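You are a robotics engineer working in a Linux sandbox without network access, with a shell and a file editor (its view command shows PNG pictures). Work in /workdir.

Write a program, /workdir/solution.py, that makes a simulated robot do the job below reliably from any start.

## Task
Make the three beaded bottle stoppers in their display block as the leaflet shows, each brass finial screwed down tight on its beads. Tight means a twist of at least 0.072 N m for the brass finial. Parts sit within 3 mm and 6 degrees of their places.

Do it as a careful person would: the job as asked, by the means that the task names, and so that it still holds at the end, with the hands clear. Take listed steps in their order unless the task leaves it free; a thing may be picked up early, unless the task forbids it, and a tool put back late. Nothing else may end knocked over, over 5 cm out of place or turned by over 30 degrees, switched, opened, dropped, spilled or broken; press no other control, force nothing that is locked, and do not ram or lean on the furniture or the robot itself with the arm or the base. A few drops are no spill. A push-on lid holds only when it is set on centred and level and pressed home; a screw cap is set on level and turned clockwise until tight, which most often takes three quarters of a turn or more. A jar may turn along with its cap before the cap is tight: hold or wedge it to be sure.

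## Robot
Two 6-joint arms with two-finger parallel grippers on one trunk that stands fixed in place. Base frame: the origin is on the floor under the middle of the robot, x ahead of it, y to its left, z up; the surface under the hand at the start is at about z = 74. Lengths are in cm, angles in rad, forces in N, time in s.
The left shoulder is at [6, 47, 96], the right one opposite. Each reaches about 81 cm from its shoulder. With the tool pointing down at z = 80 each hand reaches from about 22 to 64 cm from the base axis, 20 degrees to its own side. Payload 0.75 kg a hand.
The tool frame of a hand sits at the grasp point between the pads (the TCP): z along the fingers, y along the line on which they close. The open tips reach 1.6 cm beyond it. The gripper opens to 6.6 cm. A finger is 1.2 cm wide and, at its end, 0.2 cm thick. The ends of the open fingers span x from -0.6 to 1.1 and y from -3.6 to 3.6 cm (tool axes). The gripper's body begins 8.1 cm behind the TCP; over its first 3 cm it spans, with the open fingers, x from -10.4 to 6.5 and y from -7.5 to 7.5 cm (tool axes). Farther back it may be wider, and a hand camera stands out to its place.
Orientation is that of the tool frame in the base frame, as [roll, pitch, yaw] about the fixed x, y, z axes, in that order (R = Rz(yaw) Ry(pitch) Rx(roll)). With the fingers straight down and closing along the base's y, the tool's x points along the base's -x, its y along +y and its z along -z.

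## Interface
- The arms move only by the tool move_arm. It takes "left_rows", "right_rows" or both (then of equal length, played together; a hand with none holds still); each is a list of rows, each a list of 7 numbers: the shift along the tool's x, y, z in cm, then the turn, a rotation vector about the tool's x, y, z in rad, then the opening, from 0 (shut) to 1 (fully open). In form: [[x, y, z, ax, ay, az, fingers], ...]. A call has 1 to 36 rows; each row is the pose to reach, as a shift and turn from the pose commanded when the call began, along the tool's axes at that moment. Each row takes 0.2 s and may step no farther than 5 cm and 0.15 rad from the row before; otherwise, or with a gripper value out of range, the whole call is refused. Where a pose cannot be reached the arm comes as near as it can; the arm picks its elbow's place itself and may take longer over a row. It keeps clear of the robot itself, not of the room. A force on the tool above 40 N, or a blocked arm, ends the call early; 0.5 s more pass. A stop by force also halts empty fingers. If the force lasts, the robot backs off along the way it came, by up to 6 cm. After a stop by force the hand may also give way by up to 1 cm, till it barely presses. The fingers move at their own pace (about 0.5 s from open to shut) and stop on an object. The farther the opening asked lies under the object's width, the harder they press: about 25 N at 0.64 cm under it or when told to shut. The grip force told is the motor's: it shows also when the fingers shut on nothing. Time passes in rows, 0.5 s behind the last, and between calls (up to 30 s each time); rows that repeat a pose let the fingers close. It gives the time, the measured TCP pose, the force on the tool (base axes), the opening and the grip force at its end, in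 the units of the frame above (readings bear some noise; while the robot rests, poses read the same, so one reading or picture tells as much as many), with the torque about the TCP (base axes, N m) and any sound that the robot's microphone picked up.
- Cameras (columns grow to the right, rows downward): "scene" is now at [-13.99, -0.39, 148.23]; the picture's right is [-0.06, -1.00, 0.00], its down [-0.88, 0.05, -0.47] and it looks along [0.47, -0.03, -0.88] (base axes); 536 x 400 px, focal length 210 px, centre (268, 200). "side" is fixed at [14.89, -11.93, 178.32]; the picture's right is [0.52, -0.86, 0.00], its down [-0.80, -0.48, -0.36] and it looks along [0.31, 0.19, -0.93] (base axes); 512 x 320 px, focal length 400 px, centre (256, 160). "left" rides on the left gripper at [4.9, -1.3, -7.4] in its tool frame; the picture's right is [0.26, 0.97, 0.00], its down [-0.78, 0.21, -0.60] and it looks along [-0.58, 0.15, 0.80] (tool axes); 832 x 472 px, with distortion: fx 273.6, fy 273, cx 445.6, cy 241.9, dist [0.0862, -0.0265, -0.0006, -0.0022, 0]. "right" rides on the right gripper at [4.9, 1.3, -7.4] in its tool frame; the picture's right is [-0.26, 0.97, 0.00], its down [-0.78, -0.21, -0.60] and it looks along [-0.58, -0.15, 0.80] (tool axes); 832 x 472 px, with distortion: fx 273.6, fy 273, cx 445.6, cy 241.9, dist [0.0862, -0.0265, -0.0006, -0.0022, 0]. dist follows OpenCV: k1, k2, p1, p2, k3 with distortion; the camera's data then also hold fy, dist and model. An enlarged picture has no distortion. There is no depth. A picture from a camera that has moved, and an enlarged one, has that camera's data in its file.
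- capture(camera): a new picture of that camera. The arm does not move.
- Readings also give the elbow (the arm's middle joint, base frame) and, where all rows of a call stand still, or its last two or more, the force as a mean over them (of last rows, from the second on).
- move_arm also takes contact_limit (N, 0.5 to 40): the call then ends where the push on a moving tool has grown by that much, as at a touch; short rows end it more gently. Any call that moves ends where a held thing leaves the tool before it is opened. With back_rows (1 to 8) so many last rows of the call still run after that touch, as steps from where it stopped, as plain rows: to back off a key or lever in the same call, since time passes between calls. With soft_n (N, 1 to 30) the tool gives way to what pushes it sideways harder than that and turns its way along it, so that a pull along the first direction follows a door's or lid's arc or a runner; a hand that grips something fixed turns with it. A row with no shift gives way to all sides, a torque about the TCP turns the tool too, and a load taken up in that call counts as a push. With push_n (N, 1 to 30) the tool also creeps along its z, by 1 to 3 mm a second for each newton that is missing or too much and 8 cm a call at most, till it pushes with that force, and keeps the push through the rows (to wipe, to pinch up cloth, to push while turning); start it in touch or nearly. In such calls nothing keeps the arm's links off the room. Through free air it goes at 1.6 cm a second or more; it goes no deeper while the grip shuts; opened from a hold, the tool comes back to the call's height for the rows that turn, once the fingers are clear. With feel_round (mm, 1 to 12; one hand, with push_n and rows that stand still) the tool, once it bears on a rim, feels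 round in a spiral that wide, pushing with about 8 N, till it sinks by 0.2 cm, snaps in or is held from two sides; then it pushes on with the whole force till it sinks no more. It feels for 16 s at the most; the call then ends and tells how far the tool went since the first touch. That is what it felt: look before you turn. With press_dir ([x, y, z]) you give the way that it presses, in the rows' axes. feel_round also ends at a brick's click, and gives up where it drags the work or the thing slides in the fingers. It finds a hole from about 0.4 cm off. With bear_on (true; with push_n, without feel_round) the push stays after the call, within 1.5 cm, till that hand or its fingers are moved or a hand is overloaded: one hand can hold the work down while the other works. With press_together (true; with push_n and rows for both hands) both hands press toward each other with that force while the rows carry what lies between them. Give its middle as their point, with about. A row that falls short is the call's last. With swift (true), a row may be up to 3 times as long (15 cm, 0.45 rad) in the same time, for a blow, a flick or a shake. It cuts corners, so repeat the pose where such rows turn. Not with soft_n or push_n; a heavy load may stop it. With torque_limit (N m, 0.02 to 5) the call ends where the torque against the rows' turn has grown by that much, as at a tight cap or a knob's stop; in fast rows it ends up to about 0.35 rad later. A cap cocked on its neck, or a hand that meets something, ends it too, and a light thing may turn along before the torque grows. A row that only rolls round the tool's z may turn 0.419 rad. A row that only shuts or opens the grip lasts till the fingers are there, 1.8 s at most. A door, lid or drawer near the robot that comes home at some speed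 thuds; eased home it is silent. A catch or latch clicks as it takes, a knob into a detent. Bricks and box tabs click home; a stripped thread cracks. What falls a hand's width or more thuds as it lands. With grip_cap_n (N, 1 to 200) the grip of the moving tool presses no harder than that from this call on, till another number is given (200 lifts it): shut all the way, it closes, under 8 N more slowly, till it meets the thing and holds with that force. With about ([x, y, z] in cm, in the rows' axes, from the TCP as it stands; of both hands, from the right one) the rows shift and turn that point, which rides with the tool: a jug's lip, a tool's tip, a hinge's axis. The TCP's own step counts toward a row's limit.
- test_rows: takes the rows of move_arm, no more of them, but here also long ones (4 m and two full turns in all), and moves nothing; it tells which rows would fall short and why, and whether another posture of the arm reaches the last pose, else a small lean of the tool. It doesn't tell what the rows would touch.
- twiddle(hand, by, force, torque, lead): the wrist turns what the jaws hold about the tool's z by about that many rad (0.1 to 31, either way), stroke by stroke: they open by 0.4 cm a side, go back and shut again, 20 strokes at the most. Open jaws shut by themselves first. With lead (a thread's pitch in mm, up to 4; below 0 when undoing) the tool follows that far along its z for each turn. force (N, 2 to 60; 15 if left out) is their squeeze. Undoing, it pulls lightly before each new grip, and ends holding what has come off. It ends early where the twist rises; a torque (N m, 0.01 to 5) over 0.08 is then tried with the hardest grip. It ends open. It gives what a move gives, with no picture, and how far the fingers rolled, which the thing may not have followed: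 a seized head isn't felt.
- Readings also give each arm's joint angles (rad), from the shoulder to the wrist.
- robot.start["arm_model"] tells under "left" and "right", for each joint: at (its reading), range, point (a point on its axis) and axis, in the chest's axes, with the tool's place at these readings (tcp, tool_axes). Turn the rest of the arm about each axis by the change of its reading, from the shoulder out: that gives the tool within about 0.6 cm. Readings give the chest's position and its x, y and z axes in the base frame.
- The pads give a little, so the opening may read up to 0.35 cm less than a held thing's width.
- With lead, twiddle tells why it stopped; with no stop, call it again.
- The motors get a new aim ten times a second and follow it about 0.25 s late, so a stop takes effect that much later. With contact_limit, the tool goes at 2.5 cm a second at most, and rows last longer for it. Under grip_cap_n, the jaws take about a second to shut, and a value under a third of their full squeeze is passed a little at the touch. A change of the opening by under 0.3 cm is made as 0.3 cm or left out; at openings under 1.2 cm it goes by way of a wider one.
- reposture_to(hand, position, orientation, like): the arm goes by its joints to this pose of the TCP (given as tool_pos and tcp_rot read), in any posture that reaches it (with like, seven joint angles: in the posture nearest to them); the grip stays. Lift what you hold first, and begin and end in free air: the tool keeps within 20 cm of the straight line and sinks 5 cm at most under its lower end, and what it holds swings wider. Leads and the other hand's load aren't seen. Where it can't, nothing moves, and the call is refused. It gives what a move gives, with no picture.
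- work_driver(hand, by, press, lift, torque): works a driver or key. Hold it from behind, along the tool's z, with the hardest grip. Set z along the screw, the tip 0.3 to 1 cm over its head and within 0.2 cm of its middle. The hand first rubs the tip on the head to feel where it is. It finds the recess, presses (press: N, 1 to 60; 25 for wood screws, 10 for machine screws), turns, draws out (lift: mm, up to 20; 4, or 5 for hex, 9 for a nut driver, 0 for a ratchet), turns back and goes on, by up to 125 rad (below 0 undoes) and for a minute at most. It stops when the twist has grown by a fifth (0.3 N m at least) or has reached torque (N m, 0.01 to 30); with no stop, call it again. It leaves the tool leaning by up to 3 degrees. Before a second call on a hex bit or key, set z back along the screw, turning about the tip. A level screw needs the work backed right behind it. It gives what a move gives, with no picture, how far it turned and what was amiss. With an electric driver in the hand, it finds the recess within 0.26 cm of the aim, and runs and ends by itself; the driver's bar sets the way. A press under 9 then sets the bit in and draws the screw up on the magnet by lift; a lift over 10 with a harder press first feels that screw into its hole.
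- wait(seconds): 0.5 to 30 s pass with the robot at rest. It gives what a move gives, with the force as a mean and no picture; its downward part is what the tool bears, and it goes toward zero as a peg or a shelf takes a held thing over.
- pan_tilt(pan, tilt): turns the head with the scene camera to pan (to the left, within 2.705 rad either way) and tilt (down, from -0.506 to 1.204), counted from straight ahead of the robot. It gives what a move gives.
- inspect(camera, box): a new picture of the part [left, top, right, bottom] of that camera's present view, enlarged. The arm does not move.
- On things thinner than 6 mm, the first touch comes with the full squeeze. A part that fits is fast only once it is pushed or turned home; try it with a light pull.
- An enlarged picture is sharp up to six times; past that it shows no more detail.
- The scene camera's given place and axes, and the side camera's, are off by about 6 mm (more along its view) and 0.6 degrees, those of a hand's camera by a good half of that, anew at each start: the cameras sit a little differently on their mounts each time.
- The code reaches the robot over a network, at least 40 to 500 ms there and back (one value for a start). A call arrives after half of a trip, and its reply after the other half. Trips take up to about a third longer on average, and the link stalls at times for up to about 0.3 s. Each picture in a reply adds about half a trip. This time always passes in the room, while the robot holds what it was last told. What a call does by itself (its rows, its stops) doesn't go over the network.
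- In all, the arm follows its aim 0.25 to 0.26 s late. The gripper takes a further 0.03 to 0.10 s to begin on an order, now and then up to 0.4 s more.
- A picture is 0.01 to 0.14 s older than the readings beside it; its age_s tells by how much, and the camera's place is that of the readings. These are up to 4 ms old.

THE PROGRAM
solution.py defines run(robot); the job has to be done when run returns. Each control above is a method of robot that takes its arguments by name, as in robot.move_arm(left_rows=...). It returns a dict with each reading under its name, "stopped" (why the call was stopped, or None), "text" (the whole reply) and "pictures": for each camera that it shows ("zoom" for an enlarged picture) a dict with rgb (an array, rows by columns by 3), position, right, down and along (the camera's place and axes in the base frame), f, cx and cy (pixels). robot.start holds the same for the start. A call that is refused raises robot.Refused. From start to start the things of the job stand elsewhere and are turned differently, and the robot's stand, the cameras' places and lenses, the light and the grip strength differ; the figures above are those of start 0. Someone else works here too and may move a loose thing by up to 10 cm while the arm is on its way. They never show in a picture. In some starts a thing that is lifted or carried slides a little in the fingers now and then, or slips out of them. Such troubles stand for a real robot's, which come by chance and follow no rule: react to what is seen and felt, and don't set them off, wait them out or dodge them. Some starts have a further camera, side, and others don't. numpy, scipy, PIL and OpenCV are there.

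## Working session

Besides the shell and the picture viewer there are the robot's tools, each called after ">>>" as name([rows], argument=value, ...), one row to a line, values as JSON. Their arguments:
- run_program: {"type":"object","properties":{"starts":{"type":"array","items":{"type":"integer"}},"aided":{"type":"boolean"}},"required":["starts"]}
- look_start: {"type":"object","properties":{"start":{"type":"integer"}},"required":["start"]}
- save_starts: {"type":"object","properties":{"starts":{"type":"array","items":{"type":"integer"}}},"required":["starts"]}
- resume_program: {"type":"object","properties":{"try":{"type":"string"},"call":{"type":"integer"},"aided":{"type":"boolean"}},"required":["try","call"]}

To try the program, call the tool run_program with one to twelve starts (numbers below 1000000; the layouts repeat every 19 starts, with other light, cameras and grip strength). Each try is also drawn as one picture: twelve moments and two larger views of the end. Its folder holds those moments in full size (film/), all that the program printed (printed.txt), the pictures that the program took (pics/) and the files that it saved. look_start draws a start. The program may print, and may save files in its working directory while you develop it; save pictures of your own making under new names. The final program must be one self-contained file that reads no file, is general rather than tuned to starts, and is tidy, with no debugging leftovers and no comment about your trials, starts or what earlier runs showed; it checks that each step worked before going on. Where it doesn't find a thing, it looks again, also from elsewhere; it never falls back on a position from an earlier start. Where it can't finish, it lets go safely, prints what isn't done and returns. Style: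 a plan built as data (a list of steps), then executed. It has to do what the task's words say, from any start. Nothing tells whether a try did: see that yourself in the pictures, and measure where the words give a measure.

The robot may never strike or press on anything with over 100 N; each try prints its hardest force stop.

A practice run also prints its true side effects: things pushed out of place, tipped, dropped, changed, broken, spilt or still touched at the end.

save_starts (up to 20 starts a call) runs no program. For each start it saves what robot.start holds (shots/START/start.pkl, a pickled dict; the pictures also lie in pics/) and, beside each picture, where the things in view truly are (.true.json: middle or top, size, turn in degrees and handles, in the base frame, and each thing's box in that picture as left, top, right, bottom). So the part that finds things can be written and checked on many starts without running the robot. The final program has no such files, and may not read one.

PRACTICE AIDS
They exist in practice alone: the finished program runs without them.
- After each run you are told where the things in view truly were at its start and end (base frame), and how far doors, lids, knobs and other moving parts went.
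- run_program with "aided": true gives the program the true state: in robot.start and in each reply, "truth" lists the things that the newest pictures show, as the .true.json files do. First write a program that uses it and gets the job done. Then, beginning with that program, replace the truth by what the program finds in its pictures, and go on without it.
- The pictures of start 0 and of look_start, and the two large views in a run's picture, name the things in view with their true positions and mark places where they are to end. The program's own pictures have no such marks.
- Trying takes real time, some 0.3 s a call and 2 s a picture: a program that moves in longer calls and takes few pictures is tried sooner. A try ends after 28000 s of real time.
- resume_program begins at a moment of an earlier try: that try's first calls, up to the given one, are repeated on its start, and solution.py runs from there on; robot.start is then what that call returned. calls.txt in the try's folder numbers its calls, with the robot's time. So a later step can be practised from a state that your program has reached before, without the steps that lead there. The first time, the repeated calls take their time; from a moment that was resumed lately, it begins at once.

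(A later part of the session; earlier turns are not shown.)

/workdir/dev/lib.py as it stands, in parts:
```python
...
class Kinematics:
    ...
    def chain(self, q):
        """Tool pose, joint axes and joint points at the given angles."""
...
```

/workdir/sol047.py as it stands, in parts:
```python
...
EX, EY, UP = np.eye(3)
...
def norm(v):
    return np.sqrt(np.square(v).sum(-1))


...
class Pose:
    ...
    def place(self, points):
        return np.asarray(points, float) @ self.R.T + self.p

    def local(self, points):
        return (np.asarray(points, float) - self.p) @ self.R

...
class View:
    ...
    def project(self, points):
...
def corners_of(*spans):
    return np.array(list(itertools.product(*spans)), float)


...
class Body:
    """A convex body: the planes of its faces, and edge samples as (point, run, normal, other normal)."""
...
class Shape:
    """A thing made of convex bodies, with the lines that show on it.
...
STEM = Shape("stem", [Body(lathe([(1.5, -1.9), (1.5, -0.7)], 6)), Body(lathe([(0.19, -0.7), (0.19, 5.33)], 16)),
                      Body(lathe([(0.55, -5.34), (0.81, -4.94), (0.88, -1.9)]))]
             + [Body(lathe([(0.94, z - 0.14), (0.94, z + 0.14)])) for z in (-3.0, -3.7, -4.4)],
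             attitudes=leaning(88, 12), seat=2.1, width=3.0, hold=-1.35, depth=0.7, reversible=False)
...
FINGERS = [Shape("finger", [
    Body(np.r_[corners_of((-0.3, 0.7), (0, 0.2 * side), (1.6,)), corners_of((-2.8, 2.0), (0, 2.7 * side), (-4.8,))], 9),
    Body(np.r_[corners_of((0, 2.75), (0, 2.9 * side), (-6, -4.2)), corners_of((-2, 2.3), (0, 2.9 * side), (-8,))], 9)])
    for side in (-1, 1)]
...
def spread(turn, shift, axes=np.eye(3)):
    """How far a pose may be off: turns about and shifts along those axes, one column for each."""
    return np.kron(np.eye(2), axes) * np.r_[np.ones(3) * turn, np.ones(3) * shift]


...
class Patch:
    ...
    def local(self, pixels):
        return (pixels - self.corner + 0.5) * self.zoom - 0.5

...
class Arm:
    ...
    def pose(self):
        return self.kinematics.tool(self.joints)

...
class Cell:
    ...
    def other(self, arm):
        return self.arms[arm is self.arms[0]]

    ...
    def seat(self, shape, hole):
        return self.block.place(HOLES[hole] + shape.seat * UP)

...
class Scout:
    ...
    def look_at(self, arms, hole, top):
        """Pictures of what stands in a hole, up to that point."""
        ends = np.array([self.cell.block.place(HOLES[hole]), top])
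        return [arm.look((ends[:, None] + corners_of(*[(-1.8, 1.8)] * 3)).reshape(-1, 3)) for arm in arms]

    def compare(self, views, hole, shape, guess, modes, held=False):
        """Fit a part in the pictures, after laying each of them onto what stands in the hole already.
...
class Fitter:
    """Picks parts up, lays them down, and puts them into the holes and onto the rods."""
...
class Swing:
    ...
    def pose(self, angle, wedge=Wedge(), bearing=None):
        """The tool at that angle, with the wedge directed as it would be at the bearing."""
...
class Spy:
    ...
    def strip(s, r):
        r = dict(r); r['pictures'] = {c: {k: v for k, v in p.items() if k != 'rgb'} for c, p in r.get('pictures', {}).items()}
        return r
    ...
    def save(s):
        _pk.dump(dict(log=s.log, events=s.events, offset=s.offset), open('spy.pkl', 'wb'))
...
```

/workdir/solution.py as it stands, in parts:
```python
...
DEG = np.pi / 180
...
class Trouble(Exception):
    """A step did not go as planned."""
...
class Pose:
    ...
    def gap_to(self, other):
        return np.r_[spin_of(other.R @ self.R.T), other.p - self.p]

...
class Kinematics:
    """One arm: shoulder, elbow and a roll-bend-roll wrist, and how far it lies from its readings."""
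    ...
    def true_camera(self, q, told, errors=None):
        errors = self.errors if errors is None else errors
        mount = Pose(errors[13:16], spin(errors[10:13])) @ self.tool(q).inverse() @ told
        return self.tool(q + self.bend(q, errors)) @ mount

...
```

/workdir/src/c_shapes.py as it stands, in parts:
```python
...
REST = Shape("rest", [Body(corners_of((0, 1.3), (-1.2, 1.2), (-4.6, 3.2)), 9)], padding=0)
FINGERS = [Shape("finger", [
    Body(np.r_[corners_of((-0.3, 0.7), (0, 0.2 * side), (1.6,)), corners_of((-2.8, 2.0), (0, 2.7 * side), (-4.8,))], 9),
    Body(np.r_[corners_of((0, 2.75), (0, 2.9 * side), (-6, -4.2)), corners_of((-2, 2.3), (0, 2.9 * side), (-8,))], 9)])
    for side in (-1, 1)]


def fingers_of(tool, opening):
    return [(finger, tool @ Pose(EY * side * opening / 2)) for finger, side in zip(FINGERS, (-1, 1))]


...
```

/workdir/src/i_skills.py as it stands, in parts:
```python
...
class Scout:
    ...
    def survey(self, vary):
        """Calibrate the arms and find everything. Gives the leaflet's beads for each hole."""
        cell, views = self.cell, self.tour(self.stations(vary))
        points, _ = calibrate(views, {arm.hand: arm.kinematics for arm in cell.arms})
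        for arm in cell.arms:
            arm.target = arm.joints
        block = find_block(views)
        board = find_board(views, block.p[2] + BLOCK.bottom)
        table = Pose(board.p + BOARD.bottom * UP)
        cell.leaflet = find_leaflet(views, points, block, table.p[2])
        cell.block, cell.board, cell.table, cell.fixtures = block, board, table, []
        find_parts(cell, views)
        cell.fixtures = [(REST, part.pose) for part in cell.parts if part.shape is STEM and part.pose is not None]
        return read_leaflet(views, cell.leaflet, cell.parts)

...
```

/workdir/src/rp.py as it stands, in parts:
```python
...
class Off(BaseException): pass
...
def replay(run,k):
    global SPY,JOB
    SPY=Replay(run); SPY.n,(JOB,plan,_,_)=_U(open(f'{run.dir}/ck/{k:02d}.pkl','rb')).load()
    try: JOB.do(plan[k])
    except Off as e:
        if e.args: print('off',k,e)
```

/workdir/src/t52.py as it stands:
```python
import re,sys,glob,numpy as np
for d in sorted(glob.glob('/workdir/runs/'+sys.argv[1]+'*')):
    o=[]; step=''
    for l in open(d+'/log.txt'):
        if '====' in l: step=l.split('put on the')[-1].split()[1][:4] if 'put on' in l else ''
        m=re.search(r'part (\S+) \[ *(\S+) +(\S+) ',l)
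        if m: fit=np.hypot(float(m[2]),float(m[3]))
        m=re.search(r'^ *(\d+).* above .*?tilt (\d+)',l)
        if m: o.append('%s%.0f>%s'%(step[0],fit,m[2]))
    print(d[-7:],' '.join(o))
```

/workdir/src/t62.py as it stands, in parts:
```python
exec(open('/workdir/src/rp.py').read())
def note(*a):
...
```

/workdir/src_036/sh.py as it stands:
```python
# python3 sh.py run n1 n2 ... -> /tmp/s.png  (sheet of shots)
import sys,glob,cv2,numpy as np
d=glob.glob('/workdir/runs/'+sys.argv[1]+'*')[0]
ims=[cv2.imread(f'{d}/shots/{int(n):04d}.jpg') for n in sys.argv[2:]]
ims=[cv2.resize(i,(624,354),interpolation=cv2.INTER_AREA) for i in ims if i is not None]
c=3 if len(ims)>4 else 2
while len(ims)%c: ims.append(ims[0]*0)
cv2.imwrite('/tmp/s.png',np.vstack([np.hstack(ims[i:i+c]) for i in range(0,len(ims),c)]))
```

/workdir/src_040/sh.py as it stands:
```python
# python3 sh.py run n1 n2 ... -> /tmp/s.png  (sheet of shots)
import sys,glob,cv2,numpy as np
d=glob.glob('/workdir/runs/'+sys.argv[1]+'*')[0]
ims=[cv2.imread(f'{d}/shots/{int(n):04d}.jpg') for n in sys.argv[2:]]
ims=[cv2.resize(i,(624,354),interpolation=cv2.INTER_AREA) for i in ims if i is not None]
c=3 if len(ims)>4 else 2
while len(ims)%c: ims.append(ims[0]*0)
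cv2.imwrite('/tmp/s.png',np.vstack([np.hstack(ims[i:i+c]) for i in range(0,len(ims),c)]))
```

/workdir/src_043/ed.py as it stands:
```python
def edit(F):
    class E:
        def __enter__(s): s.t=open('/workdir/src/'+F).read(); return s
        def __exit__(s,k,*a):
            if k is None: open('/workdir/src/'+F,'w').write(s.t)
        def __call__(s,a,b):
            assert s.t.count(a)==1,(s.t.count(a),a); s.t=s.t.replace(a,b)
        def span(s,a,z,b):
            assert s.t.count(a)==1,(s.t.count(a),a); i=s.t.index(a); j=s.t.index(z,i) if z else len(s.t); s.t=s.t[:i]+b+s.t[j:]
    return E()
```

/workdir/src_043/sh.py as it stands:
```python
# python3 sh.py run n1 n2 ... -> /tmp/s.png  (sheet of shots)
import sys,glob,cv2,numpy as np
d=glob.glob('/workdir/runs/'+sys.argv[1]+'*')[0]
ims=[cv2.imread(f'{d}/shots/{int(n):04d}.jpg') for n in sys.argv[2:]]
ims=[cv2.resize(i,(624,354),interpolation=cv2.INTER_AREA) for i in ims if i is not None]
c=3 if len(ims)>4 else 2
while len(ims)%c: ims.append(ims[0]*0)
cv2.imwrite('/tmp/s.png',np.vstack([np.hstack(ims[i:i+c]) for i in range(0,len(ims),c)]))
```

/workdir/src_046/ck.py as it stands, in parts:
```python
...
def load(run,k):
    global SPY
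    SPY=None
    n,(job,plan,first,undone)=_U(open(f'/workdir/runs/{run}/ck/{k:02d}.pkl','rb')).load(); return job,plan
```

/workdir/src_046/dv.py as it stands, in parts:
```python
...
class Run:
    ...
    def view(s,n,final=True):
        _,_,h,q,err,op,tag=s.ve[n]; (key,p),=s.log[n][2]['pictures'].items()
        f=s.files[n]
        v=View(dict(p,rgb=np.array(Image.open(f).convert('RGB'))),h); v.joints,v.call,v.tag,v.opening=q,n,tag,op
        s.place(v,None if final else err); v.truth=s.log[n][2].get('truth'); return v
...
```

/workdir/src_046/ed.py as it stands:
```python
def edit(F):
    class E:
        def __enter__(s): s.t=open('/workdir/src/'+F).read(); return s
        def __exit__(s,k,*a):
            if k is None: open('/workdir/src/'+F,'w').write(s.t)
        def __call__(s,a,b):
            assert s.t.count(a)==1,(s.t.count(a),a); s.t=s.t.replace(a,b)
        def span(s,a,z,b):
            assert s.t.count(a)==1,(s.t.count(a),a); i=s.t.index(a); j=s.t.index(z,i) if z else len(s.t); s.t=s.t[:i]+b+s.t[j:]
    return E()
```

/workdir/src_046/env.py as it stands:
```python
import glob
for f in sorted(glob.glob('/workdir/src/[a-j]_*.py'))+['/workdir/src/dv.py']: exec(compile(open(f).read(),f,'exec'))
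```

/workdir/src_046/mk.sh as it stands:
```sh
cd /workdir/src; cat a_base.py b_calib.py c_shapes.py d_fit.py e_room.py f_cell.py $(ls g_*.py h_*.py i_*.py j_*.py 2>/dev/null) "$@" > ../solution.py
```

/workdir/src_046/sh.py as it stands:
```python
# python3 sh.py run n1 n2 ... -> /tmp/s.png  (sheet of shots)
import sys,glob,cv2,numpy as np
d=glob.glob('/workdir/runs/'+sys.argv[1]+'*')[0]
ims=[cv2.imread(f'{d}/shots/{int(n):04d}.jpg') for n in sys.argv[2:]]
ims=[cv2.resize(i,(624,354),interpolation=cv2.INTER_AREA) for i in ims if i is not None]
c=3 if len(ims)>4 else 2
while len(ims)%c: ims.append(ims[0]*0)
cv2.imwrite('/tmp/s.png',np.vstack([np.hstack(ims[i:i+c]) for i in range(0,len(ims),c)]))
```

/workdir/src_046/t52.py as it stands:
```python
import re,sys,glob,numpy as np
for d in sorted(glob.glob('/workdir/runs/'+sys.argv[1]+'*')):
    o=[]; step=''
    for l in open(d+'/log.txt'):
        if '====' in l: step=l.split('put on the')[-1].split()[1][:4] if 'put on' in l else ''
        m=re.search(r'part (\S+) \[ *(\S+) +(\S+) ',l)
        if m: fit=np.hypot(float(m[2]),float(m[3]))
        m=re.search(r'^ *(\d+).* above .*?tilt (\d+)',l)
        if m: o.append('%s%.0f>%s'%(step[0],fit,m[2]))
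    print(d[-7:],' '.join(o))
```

```bash
cd /workdir/src; python3 sh.py 048_start97 934 935 941 942 978 979 >/dev/null 2>&1; awk '/STEP 16/,/STEP 17/' /workdir/runs/048_start97/log.txt | grep "base" | cut -c1-170 | sed -n '1p;4p;7p;16p;19p'; python3 t52.py 048; grep -c "lowered.* 1\.[0-9]* *\] \[" /workdir/runs/048*/log.txt
```

```text
 935 1640.5    base [(0.61, array([ 0.03, -0.1 ,  0.16])), (0.57, array([-0.02,  0.12,  0.27]))]
 942 1649.5    base [(0.61, array([ 0.11, -0.07,  0.16])), (0.56, array([0.05, 0.19, 0.29]))]
 947 1656.3    base [(0.61, array([ 0.13, -0.08,  0.16])), (0.57, array([0.07, 0.19, 0.29]))]
 979 1704.6    base [(0.54, array([0.12, 0.04, 0.17])), (0.57, array([0.1 , 0.2 , 0.28]))]
 984 1711.0    base [(0.63, array([0.14, 0.12, 0.12])), (0.54, array([0.14, 0.18, 0.27]))]
tart101 s3>0 c1>180 r3>1 b1>1 f0>0 s3>1 c2>2 c3>2 r0>1 b0>1 f2>0 s2>0 c2>0 r0>1 b3>1 f1>1
tart103 s0>0 c3>1 r2>3 r1>3 b0>180 f2>1 s1>1 c1>0 r1>1 b1>1 f2>0 s2>0 c2>1 r1>0 b1>0 f2>1
tart104 s3>1 c6>1 r1>0 b1>1 f1>0 s1>0 c1>180 r3>3 b1>2 f1>1 s1>1 c2>0 r2>1 b8>179 f1>1
tart105 s1>0 c2>1 r1>0 b1>0 f3>0 s0>1 c1>0 r2>0 b1>0 f1>0 s1>0 c3>1 r2>0 b1>0 f0>1
tart107 s1>0 c4>1 r0>1 r1>1 b1>0 f2>2 s1>1 c4>177 r1>0 b1>1 f2>0 s1>1 c3>2 r1>0 b1>0 f1>0
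tart108 s3>0 c2>0 r0>0 b2>2 f2>0 s2>1 c0>1 r0>1 b1>0 f2>2 s2>1 c2>0 r1>1 b1>0 f3>0
tart109 s1>0 c1>0 r1>0 b1>1 f1>0 s1>1 c2>1 r0>0 b0>0 f1>0 s1>0 c2>1 r3>0 b1>0 f1>0
tart110 s0>0 c4>4 r3>1 b1>1 f3>0 s1>0 s0>0 c2>0 r1>1 b1>0 f2>1 s2>0 c1>1 r1>1 b1>0 f2>1
start95 s2>0 c1>0 r1>1 b0>0 f2>1 s3>0 c1>1 r1>0 b0>0 f1>1 s2>0 c2>180 r1>1 b1>180 f1>0
start96 s1>0 c0>0 r3>2 b1>2 f3>0 s1>1 c2>0 r3>1 b0>0 f3>0 s1>1 c1>0 r1>180 r1>180 b1>1 f1>0
start97 s1>1 c2>0 r1>0 b0>0 f0>0 s1>1 c1>0 r0>0 b0>0 f1>0 s0>0 c2>0 r1>2 b2>1 b0>1 b3>2 b2>2 b1>2 b3>0 f1>1
start98 s1>1 c1>1 r0>1 b1>0 f5>0 s1>0 c1>0 r0>1 b1>1 f3>1 s1>1 c1>2 r1>0 b2>2 f1>0
/workdir/runs/048_start101/log.txt:1
/workdir/runs/048_start103/log.txt:0
/workdir/runs/048_start104/log.txt:0
/workdir/runs/048_start105/log.txt:0
/workdir/runs/048_start107/log.txt:0
/workdir/runs/048_start108/log.txt:0
/workdir/runs/048_start109/log.txt:0
/workdir/runs/048_start110/log.txt:0
/workdir/runs/048_start95/log.txt:0
/workdir/runs/048_start96/log.txt:0
/workdir/runs/048_start97/log.txt:5
/workdir/runs/048_start98/log.txt:0
```

View /tmp/s.png

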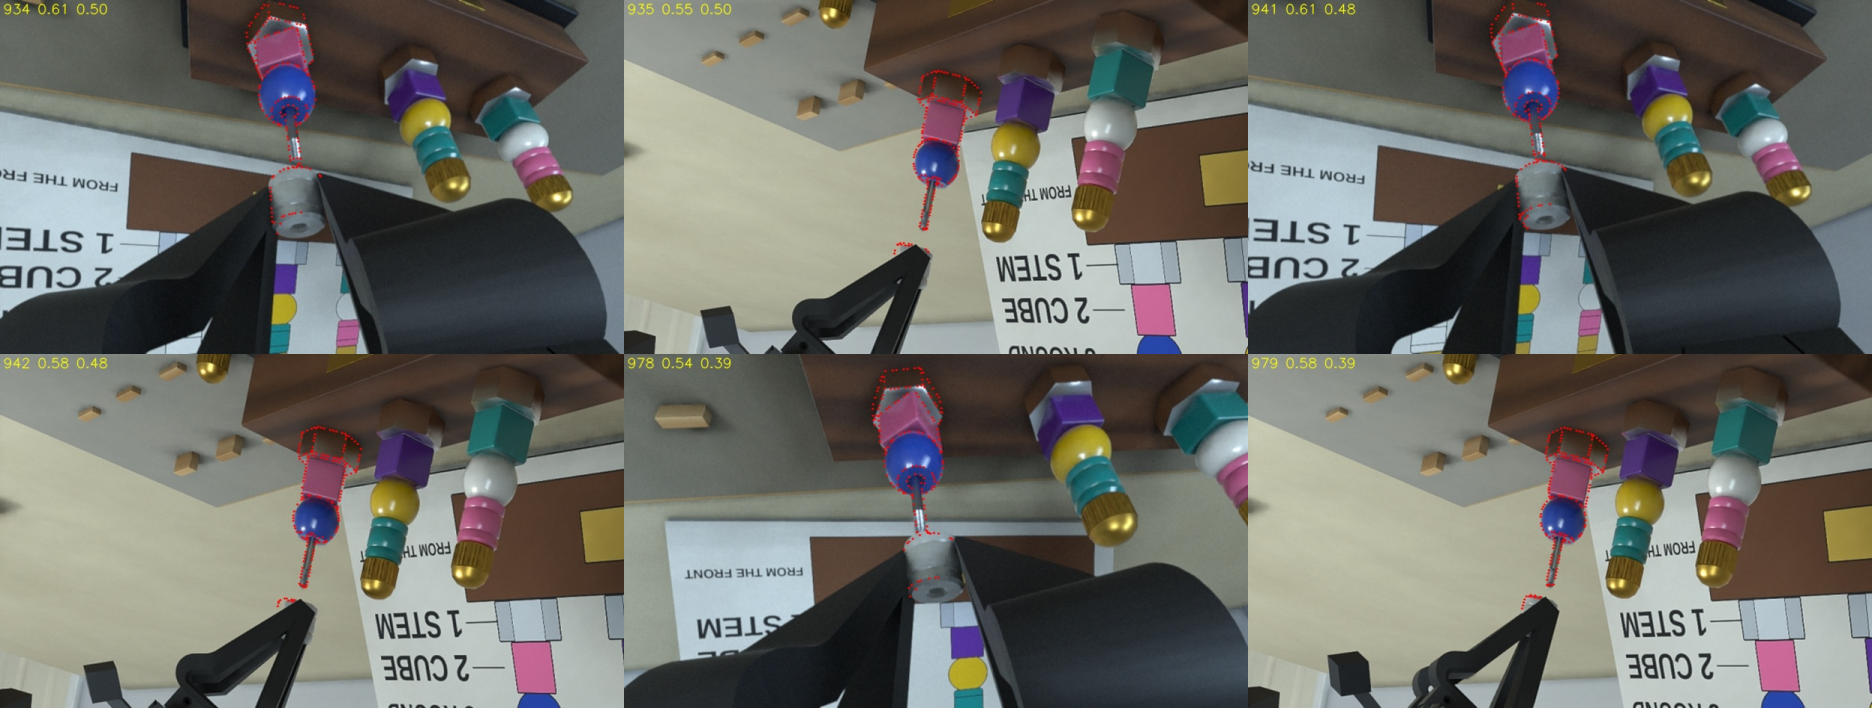

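```bash
cd /workdir/src; cat > t63.py <<'EOF'
exec(open('/workdir/src/rp.py').read())
SLIM=[Shape("finger",[Body(np.r_[corners_of((-0.3,0.7),(0,0.2*side),(1.6,)),corners_of((-2.8,1.0),(0,),(-4.8,)),corners_of((-2.8,2.0),(0.6*side,2.7*side),(-4.8,))],9),
  Body(np.r_[corners_of((0,2.75),(0.8*side,2.9*side),(-6,-4.2)),corners_of((-2,2.3),(0.8*side,2.9*side),(-8,))],9)]) for side in (-1,1)]
HALF=[Shape("finger",[FINGERS[k].bodies[0],SLIM[k].bodies[1]]) for k in (0,1)]
def sight(self,arm,part,hole):
    n=SPY.n; shape,held=part.shape,arm.pose@arm.load[1]
    views=self.scout.look_at([arm,self.cell.other(arm)],hole,held.place(shape.top*UP)); o=[]
    T=[t for t in SPY.last.get('truth') or [] if shape.name in t['name']]
    t=min(T,key=lambda t:norm(np.array(t['centre'])-held.p),default=None)
    S=[t for t in SPY.last.get('truth') or [] if 'stem' in t['name']]
    s=min(S,key=lambda t:norm(np.array(t['centre'])-held.p),default=None)
    if t and s and norm(np.array(t['centre'])-held.p)<2:
      for F in (FINGERS,HALF,SLIM):
        views[0].fingers=[(f,p) for f,(_,p) in zip(F,views[0].fingers)]
        off,sc,p=self.scout.compare(views,hole,shape,held,spread([0,0,.03],.25),held=True)
        o+=[sc,norm((p.p-off.place(self.cell.seat(STEM,hole))-(np.array(t['centre'])-s['centre']))[:2])]
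      print('R',R.dir[-3:],n,shape.name,*['%.2f'%x for x in o],flush=True)
    raise Off()
Fitter.sight=sight
for name in sys.argv[1:]:
    R=Run('048_start'+name)
    for k in (2,3,4,5,8,9,10,11,14,15,16,17): replay(R,k)
EOF
export BUILD=/workdir/sol047.py; (timeout 570 python3 t63.py 97 101 95 104 110 > /tmp/t57a.txt 2>&1 &) ; timeout 570 python3 t63.py 103 107 96 108 105 > /tmp/t57b.txt 2>&1 ; cat > t64.py <<'EOF'
import numpy as np,collections
D=collections.defaultdict(list)
for f in ('/tmp/t57a.txt','/tmp/t57b.txt'):
    for l in open(f):
        if l.startswith('R '):
            w=l.split(); v=list(map(float,w[4:])); D[w[3]].append(v)
            if max(v[1::2])>.2: print(l.strip())
for k,v in D.items(): print(k,len(v),np.mean(v,0).round(3),np.max(v,0)[1::2])
EOF
python3 t64.py
```

```text
R t97 933 barrel 0.47 0.27 0.48 0.21 0.51 0.13
R t96 802 round 0.60 0.21 0.60 0.18 0.61 0.18
cube 25 [0.672 0.076 0.654 0.082 0.65  0.082] [0.17 0.16 0.16]
round 24 [0.637 0.101 0.654 0.09  0.663 0.086] [0.21 0.18 0.18]
barrel 25 [0.618 0.097 0.637 0.093 0.639 0.096] [0.27 0.21 0.19]
finial 25 [0.659 0.078 0.673 0.081 0.672 0.079] [0.18 0.18 0.19]
```

```bash
cd /workdir/src; cat > /tmp/e1.py <<'EOF'
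exec(open('/workdir/src/ed.py').read())
with edit('c_shapes.py') as e:
    e.span('FINGERS = [Shape(','def fingers_of','''FINGERS = [Shape("finger", [
    Body(np.r_[corners_of((-0.3, 0.7), (0, 0.2 * side), (1.6,)), corners_of((-2.8, 1.0), (0,), (-4.8,)),
               corners_of((-2.8, 2.0), (0.6 * side, 2.7 * side), (-4.8,))], 9),
    Body(np.r_[corners_of((0, 2.75), (0.8 * side, 2.9 * side), (-6, -4.2)),
               corners_of((-2, 2.3), (0.8 * side, 2.9 * side), (-8,))], 9)]) for side in (-1, 1)]


''')
EOF
python3 /tmp/e1.py; cat > t65.py <<'EOF'
exec(open('/workdir/src/env.py').read())
R=Run('048_start97'); N=sorted(R.ve); ims=[]
for n in (N[3],N[30],926,970):
    v=R.view(n); img=v.rgb.copy()
    for s,P in v.screens:
        for b in s.bodies:
            pts=np.concatenate([np.linspace(a,c,12) for a in b.corners for c in b.corners]); W=P.place(pts); W=W[v.pose.local(W)[:,2]>.3]
            h=cv2.convexHull(v.project(W).clip(-3000,3000).astype(np.int32)); cv2.polylines(img,[h],True,(0,255,0),1)
    ims.append(cv2.resize(img,(640,363)))
Image.fromarray(np.vstack([np.hstack(ims[:2]),np.hstack(ims[2:])])).save('/tmp/s.png')
EOF
python3 t65.py; cat b_calib.py
```

```text
# --------------------------------------------------------------- calibration

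def features_of(view):
    """Flat points and unit descriptors of a picture's features."""
    grey = cv2.cvtColor(view.rgb, cv2.COLOR_RGB2GRAY)
    grey = cv2.convertScaleAbs(grey, alpha=min(2.5, 220 / max(np.percentile(grey, 97), 1)))
    sift = cv2.SIFT_create(1200, contrastThreshold=0.02, enable_precise_upscale=True)
    keys, marks = sift.detectAndCompute(grey, None)
    if len(keys) < 10:
        return None
    return view.flat([key.pt for key in keys]), unit(np.sqrt(marks)).astype(np.float32)


def feature_tracks(views):
    """Image features that turn up in three or more views: lists of (view index, flat point)."""
    features, parent = [features_of(view) for view in views], {}

    def root(node):
        while parent.setdefault(node, node) != node:
            node = parent[node]
        return node

    for i, j in itertools.combinations([k for k, found in enumerate(features) if found], 2):
        (flat_i, marks_i), (flat_j, marks_j) = features[i], features[j]
        likeness = marks_i @ marks_j.T
        rows, best = np.arange(len(flat_i)), likeness.argmax(1)
        first = likeness[rows, best]
        likeness[rows, best] = 0
        clear = 1 - first < 0.52 * (1 - likeness.max(1))
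        if views[i].camera == views[j].camera:
            clear &= norm(flat_i - flat_j[best]) > 0.015
        pairs = np.c_[rows, best][clear]
        if len(pairs) < 14:
            continue
        _, fits = cv2.findEssentialMat(flat_i[pairs[:, 0]], flat_j[pairs[:, 1]], np.eye(3),
                                       cv2.RANSAC, 0.99, 0.003, 100)
        if fits is not None and fits.sum() >= 12:
            for a, b in pairs[fits.ravel() > 0]:
                parent[root((i, a))] = root((j, b))
    groups = {}
    for node in list(parent):
        groups.setdefault(root(node), []).append(node)
    return [[(i, features[i][0][k]) for i, k in group] for group in groups.values()
            if len(group) >= 3 and len({i for i, _ in group}) == len(group)]


def calibrate(views, kinematics):
    """Bundle adjustment of the arms' error terms. Gives the features' places and the views' support."""
    points, seen = [], []
    for track in feature_tracks(views):
        origins = np.array([views[i].pose.p for i, _ in track])
        rays = unit([views[i].pose.R @ np.r_[flat, 1] for i, flat in track])
        point = meet(origins, rays)
        ranges = np.sum((point - origins) * rays, axis=1)
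        if 10 < ranges.min() and ranges.max() < 150 and np.sum(unit(point - origins) * rays, axis=1).min() > 0.98:
            seen += [(i, len(points), *flat) for i, flat in track]
            points.append(point)
    if len(points) < 30:
        return np.zeros((0, 3)), np.zeros(len(views))
    points, seen = np.array(points), np.array(seen)
    cam, idx, flat = seen[:, 0].astype(int), seen[:, 1].astype(int), seen[:, 2:]
    count, terms = len(views), len(Kinematics.ERROR_SPREAD)
    first = {hand: k * terms for k, hand in enumerate(HANDS)}
    play = [np.r_[[0.06 * DEG] * 3, [0.04] * 3] if v.joints is not None else np.r_[[0.6 * DEG] * 3, [0.8] * 3]
            for v in views]
    spread = np.concatenate([Kinematics.ERROR_SPREAD] * 2 + play)
    state = np.r_[kinematics["left"].errors, kinematics["right"].errors, np.zeros(6 * count)]
    pixel = 0.3 / views[0].focal[0]
    for tolerance in [60, 30, 15, 10, 6, 4, 3, 2, 2, 2, 2, 2]:
        chain = np.zeros((6 * count, len(state)))
        chain[:, 2 * terms:] = np.eye(6 * count)
        for i, view in enumerate(views):
            pose = view.told
            if view.joints is not None:
                arm, at = kinematics[view.camera], first[view.camera]
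                errors = state[at:at + terms]
                pose = arm.true_camera(view.joints, view.told, errors)
                chain[6 * i:6 * i + 6, at:at + terms] = np.transpose(
                    [pose.gap_to(arm.true_camera(view.joints, view.told, errors + nudge)) / 1e-3
                     for nudge in 1e-3 * np.eye(terms)])
            view.pose = pose.nudged(state[2 * terms + 6 * i:][:6])
        axes = np.array([v.pose.R for v in views])[cam]
        offset = points[idx] - np.array([v.pose.p for v in views])[cam]
        local = np.einsum("ni,nij->nj", offset, axes)
        depth = np.maximum(local[:, 2:], 2.0)
        miss = (local[:, :2] / depth - flat) / pixel
        weight = 1 / np.sqrt(1 + (norm(miss) / tolerance) ** 2)
        by_point = axes.transpose(0, 2, 1)[:, :2] - (local[:, :2] / depth)[:, :, None] * axes[:, None, :, 2]
        by_point *= (weight / depth[:, 0] / pixel)[:, None, None]
        by_camera = np.concatenate([np.cross(by_point, offset[:, None, :]), -by_point], axis=2)
        pull = miss * weight[:, None]
        point_block = np.tile(0.01 * np.eye(3), (len(points), 1, 1))
        point_pull, camera_pull = np.zeros((len(points), 3)), np.zeros((count, 6))
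        camera_block, cross = np.zeros((count, 6, count, 6)), np.zeros((count, 6, len(points), 3))
        np.add.at(point_block, idx, np.einsum("nki,nkj->nij", by_point, by_point))
        np.add.at(point_pull, idx, np.einsum("nki,nk->ni", by_point, pull))
        np.add.at(camera_pull, cam, np.einsum("nki,nk->ni", by_camera, pull))
        for i in range(count):
            camera_block[i, :, i] = np.einsum("nki,nkj->ij", by_camera[cam == i], by_camera[cam == i])
        cross[cam, :, idx] = np.einsum("nki,nkj->nij", by_camera, by_point)
        point_inverse = np.linalg.inv(point_block)
        eased = np.einsum("cipj,pjk->cipk", cross, point_inverse).reshape(6 * count, -1)
        cross = cross.reshape(6 * count, -1)
        normal = chain.T @ (camera_block.reshape(6 * count, -1) - eased @ cross.T) @ chain + np.diag(spread ** -2)
        step = -np.linalg.solve(normal, chain.T @ (camera_pull.ravel() - eased @ point_pull.ravel())
                                + state / spread ** 2)
        points -= np.einsum("pij,pj->pi", point_inverse, point_pull + (cross.T @ chain @ step).reshape(-1, 3))
        state += step
    for hand in HANDS:
        kinematics[hand].errors = state[first[hand]:first[hand] + terms].copy()
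    good = norm(miss) < 3
    sure = np.bincount(idx, good, len(points)) >= 3
    DEBUG.update(state=state, cov=np.linalg.inv(normal), miss=miss, terms=terms)  #DEV
    return points[sure], np.bincount(cam, good, count)
DEBUG = {}  #DEV
```

View /tmp/s.png

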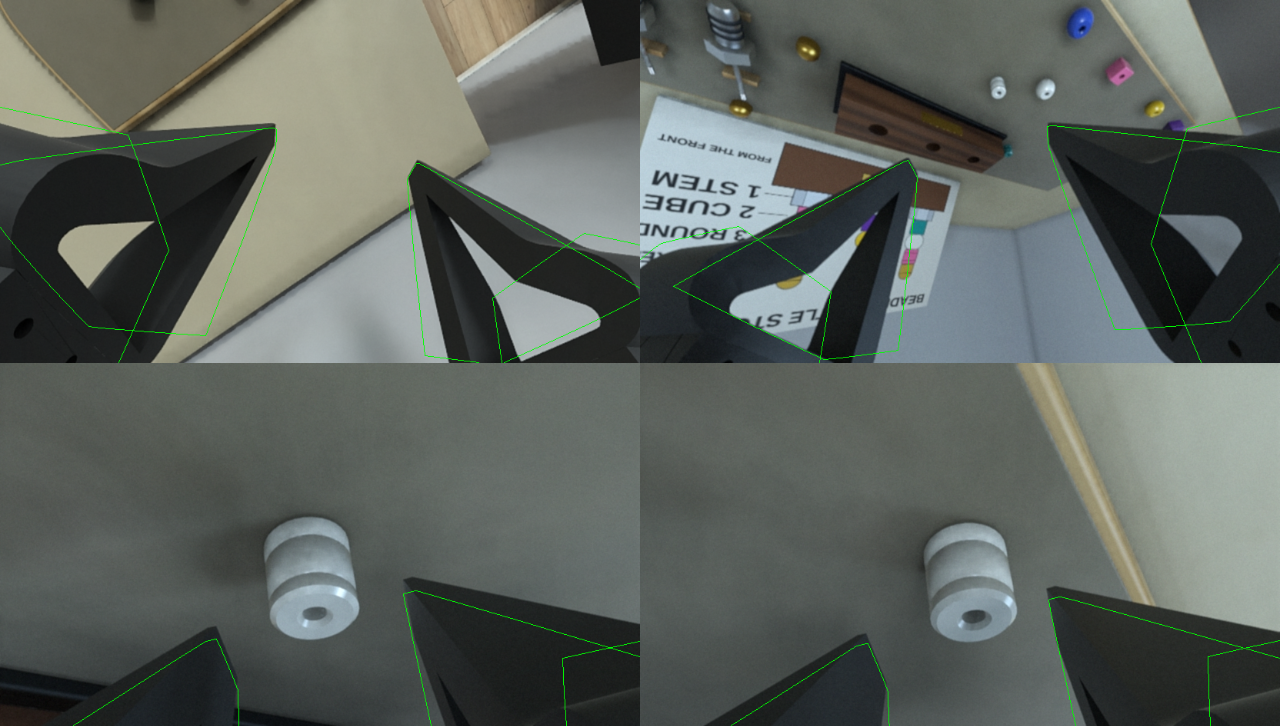

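```bash
cd /workdir/src; cat > /tmp/e1.py <<'EOF'
exec(open('/workdir/src/ed.py').read())
with edit('b_calib.py') as e:
    e(''' Gives the features' places and the views' support."""''',''' Gives the places of the features."""''')
    e('''        return np.zeros((0, 3)), np.zeros(len(views))
''','''        raise Trouble("the pictures show too little to calibrate the arms")
''')
    e.span('''    play = [np.r_[[0.06 * DEG]''','''    state = np.r_[kinematics''','''    priors = np.concatenate(2 * [Kinematics.ERROR_SPREAD] + count * [np.repeat([0.06 * DEG, 0.04], 3)])
''')
    e('np.diag(spread ** -2)','np.diag(priors ** -2)')
    e('state / spread ** 2','state / priors ** 2')
    e.span('''            pose = view.told
''','''            view.pose = pose.nudged''','''            arm, at = kinematics[view.camera], first[view.camera]
            errors = state[at:at + terms]
            pose = arm.true_camera(view.joints, view.told, errors)
            chain[6 * i:6 * i + 6, at:at + terms] = np.transpose(
                [pose.gap_to(arm.true_camera(view.joints, view.told, errors + nudge)) / 1e-3
                 for nudge in 1e-3 * np.eye(terms)])
''')
    e.span('''    good = norm(miss) < 3''',None,'''    return points[np.bincount(idx, norm(miss) < 3, len(points)) >= 3]
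''')
with edit('i_skills.py') as e:
    e('points, _ = calibrate','points = calibrate')
EOF
python3 /tmp/e1.py; cat > fin.sh <<'EOF'
cd /workdir/src; cat [a-j]_*.py | grep -v '#DEV' > ${1:-../solution.py}
EOF
sh fin.sh /tmp/final.py; ls [a-j]_*.py; wc /tmp/final.py; cat > lint.py <<'EOF'
import ast,sys,re,collections
src=open(sys.argv[1]).read(); tree=ast.parse(src)
for n,l in enumerate(src.split('\n'),1):
    if len(l)>120: print('long',n,l)
    if l!=l.rstrip(): print('space',n)
words=collections.Counter(re.findall(r'[A-Za-z_]\w*',src))
used=collections.Counter([n.id for n in ast.walk(tree) if isinstance(n,ast.Name) and isinstance(n.ctx,ast.Load)]+[n.attr for n in ast.walk(tree) if isinstance(n,ast.Attribute) and isinstance(n.ctx,ast.Load)])
for n in ast.walk(tree):
    if isinstance(n,(ast.FunctionDef,ast.ClassDef)) and not used[n.name] and not n.name.startswith('__'): print('unused def',n.name)
    if isinstance(n,ast.Attribute) and isinstance(n.ctx,ast.Store) and not used[n.attr]: print('unused attr',n.attr)
    if isinstance(n,(ast.Import,ast.ImportFrom)):
        for a in n.names:
            if not used[a.asname or a.name]: print('unused import',a.name)
    if isinstance(n,ast.FunctionDef):
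        loads={m.id for m in ast.walk(n) if isinstance(m,ast.Name) and isinstance(m.ctx,ast.Load)}
        for v in {m.id for m in ast.walk(n) if isinstance(m,ast.Name) and isinstance(m.ctx,ast.Store)}|{a.arg for a in n.args.args}:
            if v not in loads and v not in('_','self'): print('unused local',n.name,v)
for n in tree.body:
    if isinstance(n,ast.Assign):
        for m in ast.walk(n):
            if isinstance(m,ast.Name) and isinstance(m.ctx,ast.Store) and not used[m.id]: print('unused global',m.id)
import builtins
defined={m.id for m in ast.walk(tree) if isinstance(m,ast.Name) and isinstance(m.ctx,ast.Store)}|{m.name for m in ast.walk(tree) if isinstance(m,(ast.FunctionDef,ast.ClassDef,ast.ExceptHandler))}|{m.arg for m in ast.walk(tree) if isinstance(m,ast.arg)}|{a.asname or a.name for m in ast.walk(tree) if isinstance(m,(ast.Import,ast.ImportFrom)) for a in m.names}|set(dir(builtins))
print('undefined',{m.id for m in ast.walk(tree) if isinstance(m,ast.Name)}-defined)
EOF
python3 lint.py /tmp/final.py
```

```text
a_base.py
b_calib.py
c_shapes.py
d_fit.py
e_room.py
f_cell.py
g_sight.py
h_planner.py
i_skills.py
j_plan.py
  2144  12909 107398 /tmp/final.py
long 500 FINIAL = Shape("finial", [Body(lathe([(0.81, -0.85), (0.81, 0.15)] + [(r, 0.15 + 0.77 * z) for r, z in arc(0.795, 0, 0.2, 1.45, 6)]))],
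long 501                [circle(0.81, 0.15 * UP)], attitudes=leaning(0, 360) + leaning(90, 18) + leaning(180, 360), seat=7.65, width=1.6, depth=1.08, reversible=False)
long 581         self.screens = [thing for thing in view.screens + screens if hidden(centre[None], view.pose, [thing], radius)[0]]
long 643             points, pixels, normals = outline([(shape, motion @ pose) for shape, pose in things], patch.view, patch.screens, 60)
long 663             points, pixels, normals = outline([(shape, motion @ pose) for shape, pose in things], patch.view, patch.screens)
long 669                 rates = np.einsum("mnj,nj->nm", flow(patch.view, points, motion.place(pivot), modes), normals) * patch.zoom
long 1025                     gap(q) >= min(TRAVEL_GAP, *(free - 0.1 + growth * norm(kinematics.tool(q).p - place) for place, free in ends))
long 1034         ways = sorted(([*zip(way, way[1:])] for way in ways), key=lambda legs: sum(norm(stops[i] - stops[j]) + 0.1 for i, j in legs))
long 1260     busy = cv2.GaussianBlur(np.minimum(standing_out(contrast.mean(2, keepdims=True), 0.25, 1.25), 0.15), (0, 0), 0.6 / MESH)
long 1394         places = self.cell.board.place(corners_of(np.arange(self.shape.radius - 14.3, -3, 1.5), np.arange(-33, 34, 1.5), (0,)))
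long 1506                 found.append((arm, self.cell.station(arm, *(place + vary * np.random.uniform(-1, 1, 5) * [2, 3, 2, 10, 5]))))
long 1573             fits = {shape: recognise(looker, shape, [shape.standing(place, axes, ground) for axes in shape.attitudes], 0.3, 4)
long 1575             sightings = [(score - 2 * max(colour_misses([view], pose.p)[other.colour] - 0.02, 0) - 0.12 * (other is not part),
long 1599         screens = [thing for thing in cell.screens(cell.stack(hole)) if stack or thing[0] is not BLOCK] + views[0].screens
long 1605         fits = [Looker([view], (foot + mouth) / 2, radius, screens + [(shape, guess)]).fit(base, pivot, play) for view in views]
long 1626             part.pose, part.hole = Pose(np.r_[place[:2], pose.p[2]] if shape is FINIAL else place, about(2, heading_of(pose.R[:, 0]))), hole
long 1635         return self.sees_seated(self.cell.arms, part, hole, leaning(0, 22, 90 if part.shape in (CUBE, STEM) else 1), 0.4)
long 1741         clear = self.cell.mouth(1, part.shape)[2] + HOVER - part.shape.bottom if over_block else self.cell.board.p[2] + LIFT
long 1863     """How the hand jams a stem in its hole: it tilts and shifts along the line of the jaws and pushes along the fingers.
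long 1865     A wedge with a shift is a hard one. It keeps its direction while the hand swings, a light one goes round with the hand.
long 1872 # The hard wedges hold a stem against more than the twist that counts as tight. They change sides, so the block stays put.
long 1942             light, hard = swing.longest(LIGHT_WEDGES[-1]), [min(swing.longest(wedge), FACET) for wedge in HARD_WEDGES[2:]]
long 1949         cell.travel(swing.arm, swing.arm.solve(tool.shifted(-STAND_OFF * tool.axis), EASY_JOINTS), FINIAL.width + JAW_PLAY)
long 1964         centre, gap = offset.place(finial.pose.p + change * [1, 1, 0]), (finial.pose.p - self.cell.seat(FINIAL, hole))[2]
long 1998         """Turn the finial down onto the beads, and on until the hard wedges no longer hold the stem or the jaws slip."""
long 2102         stoppers = [(shape, Pose(self.cell.seat(shape, hole))) for shape in (STEM, CUBE, ROUND, BARREL, FINIAL) for hole in range(3)]
unused def look_round
unused local look_round step
unused def make_room
unused local make_room step
unused def stand_clear
unused local stand_clear step
unused local stand_clear attempt
unused global EX
undefined set()
```

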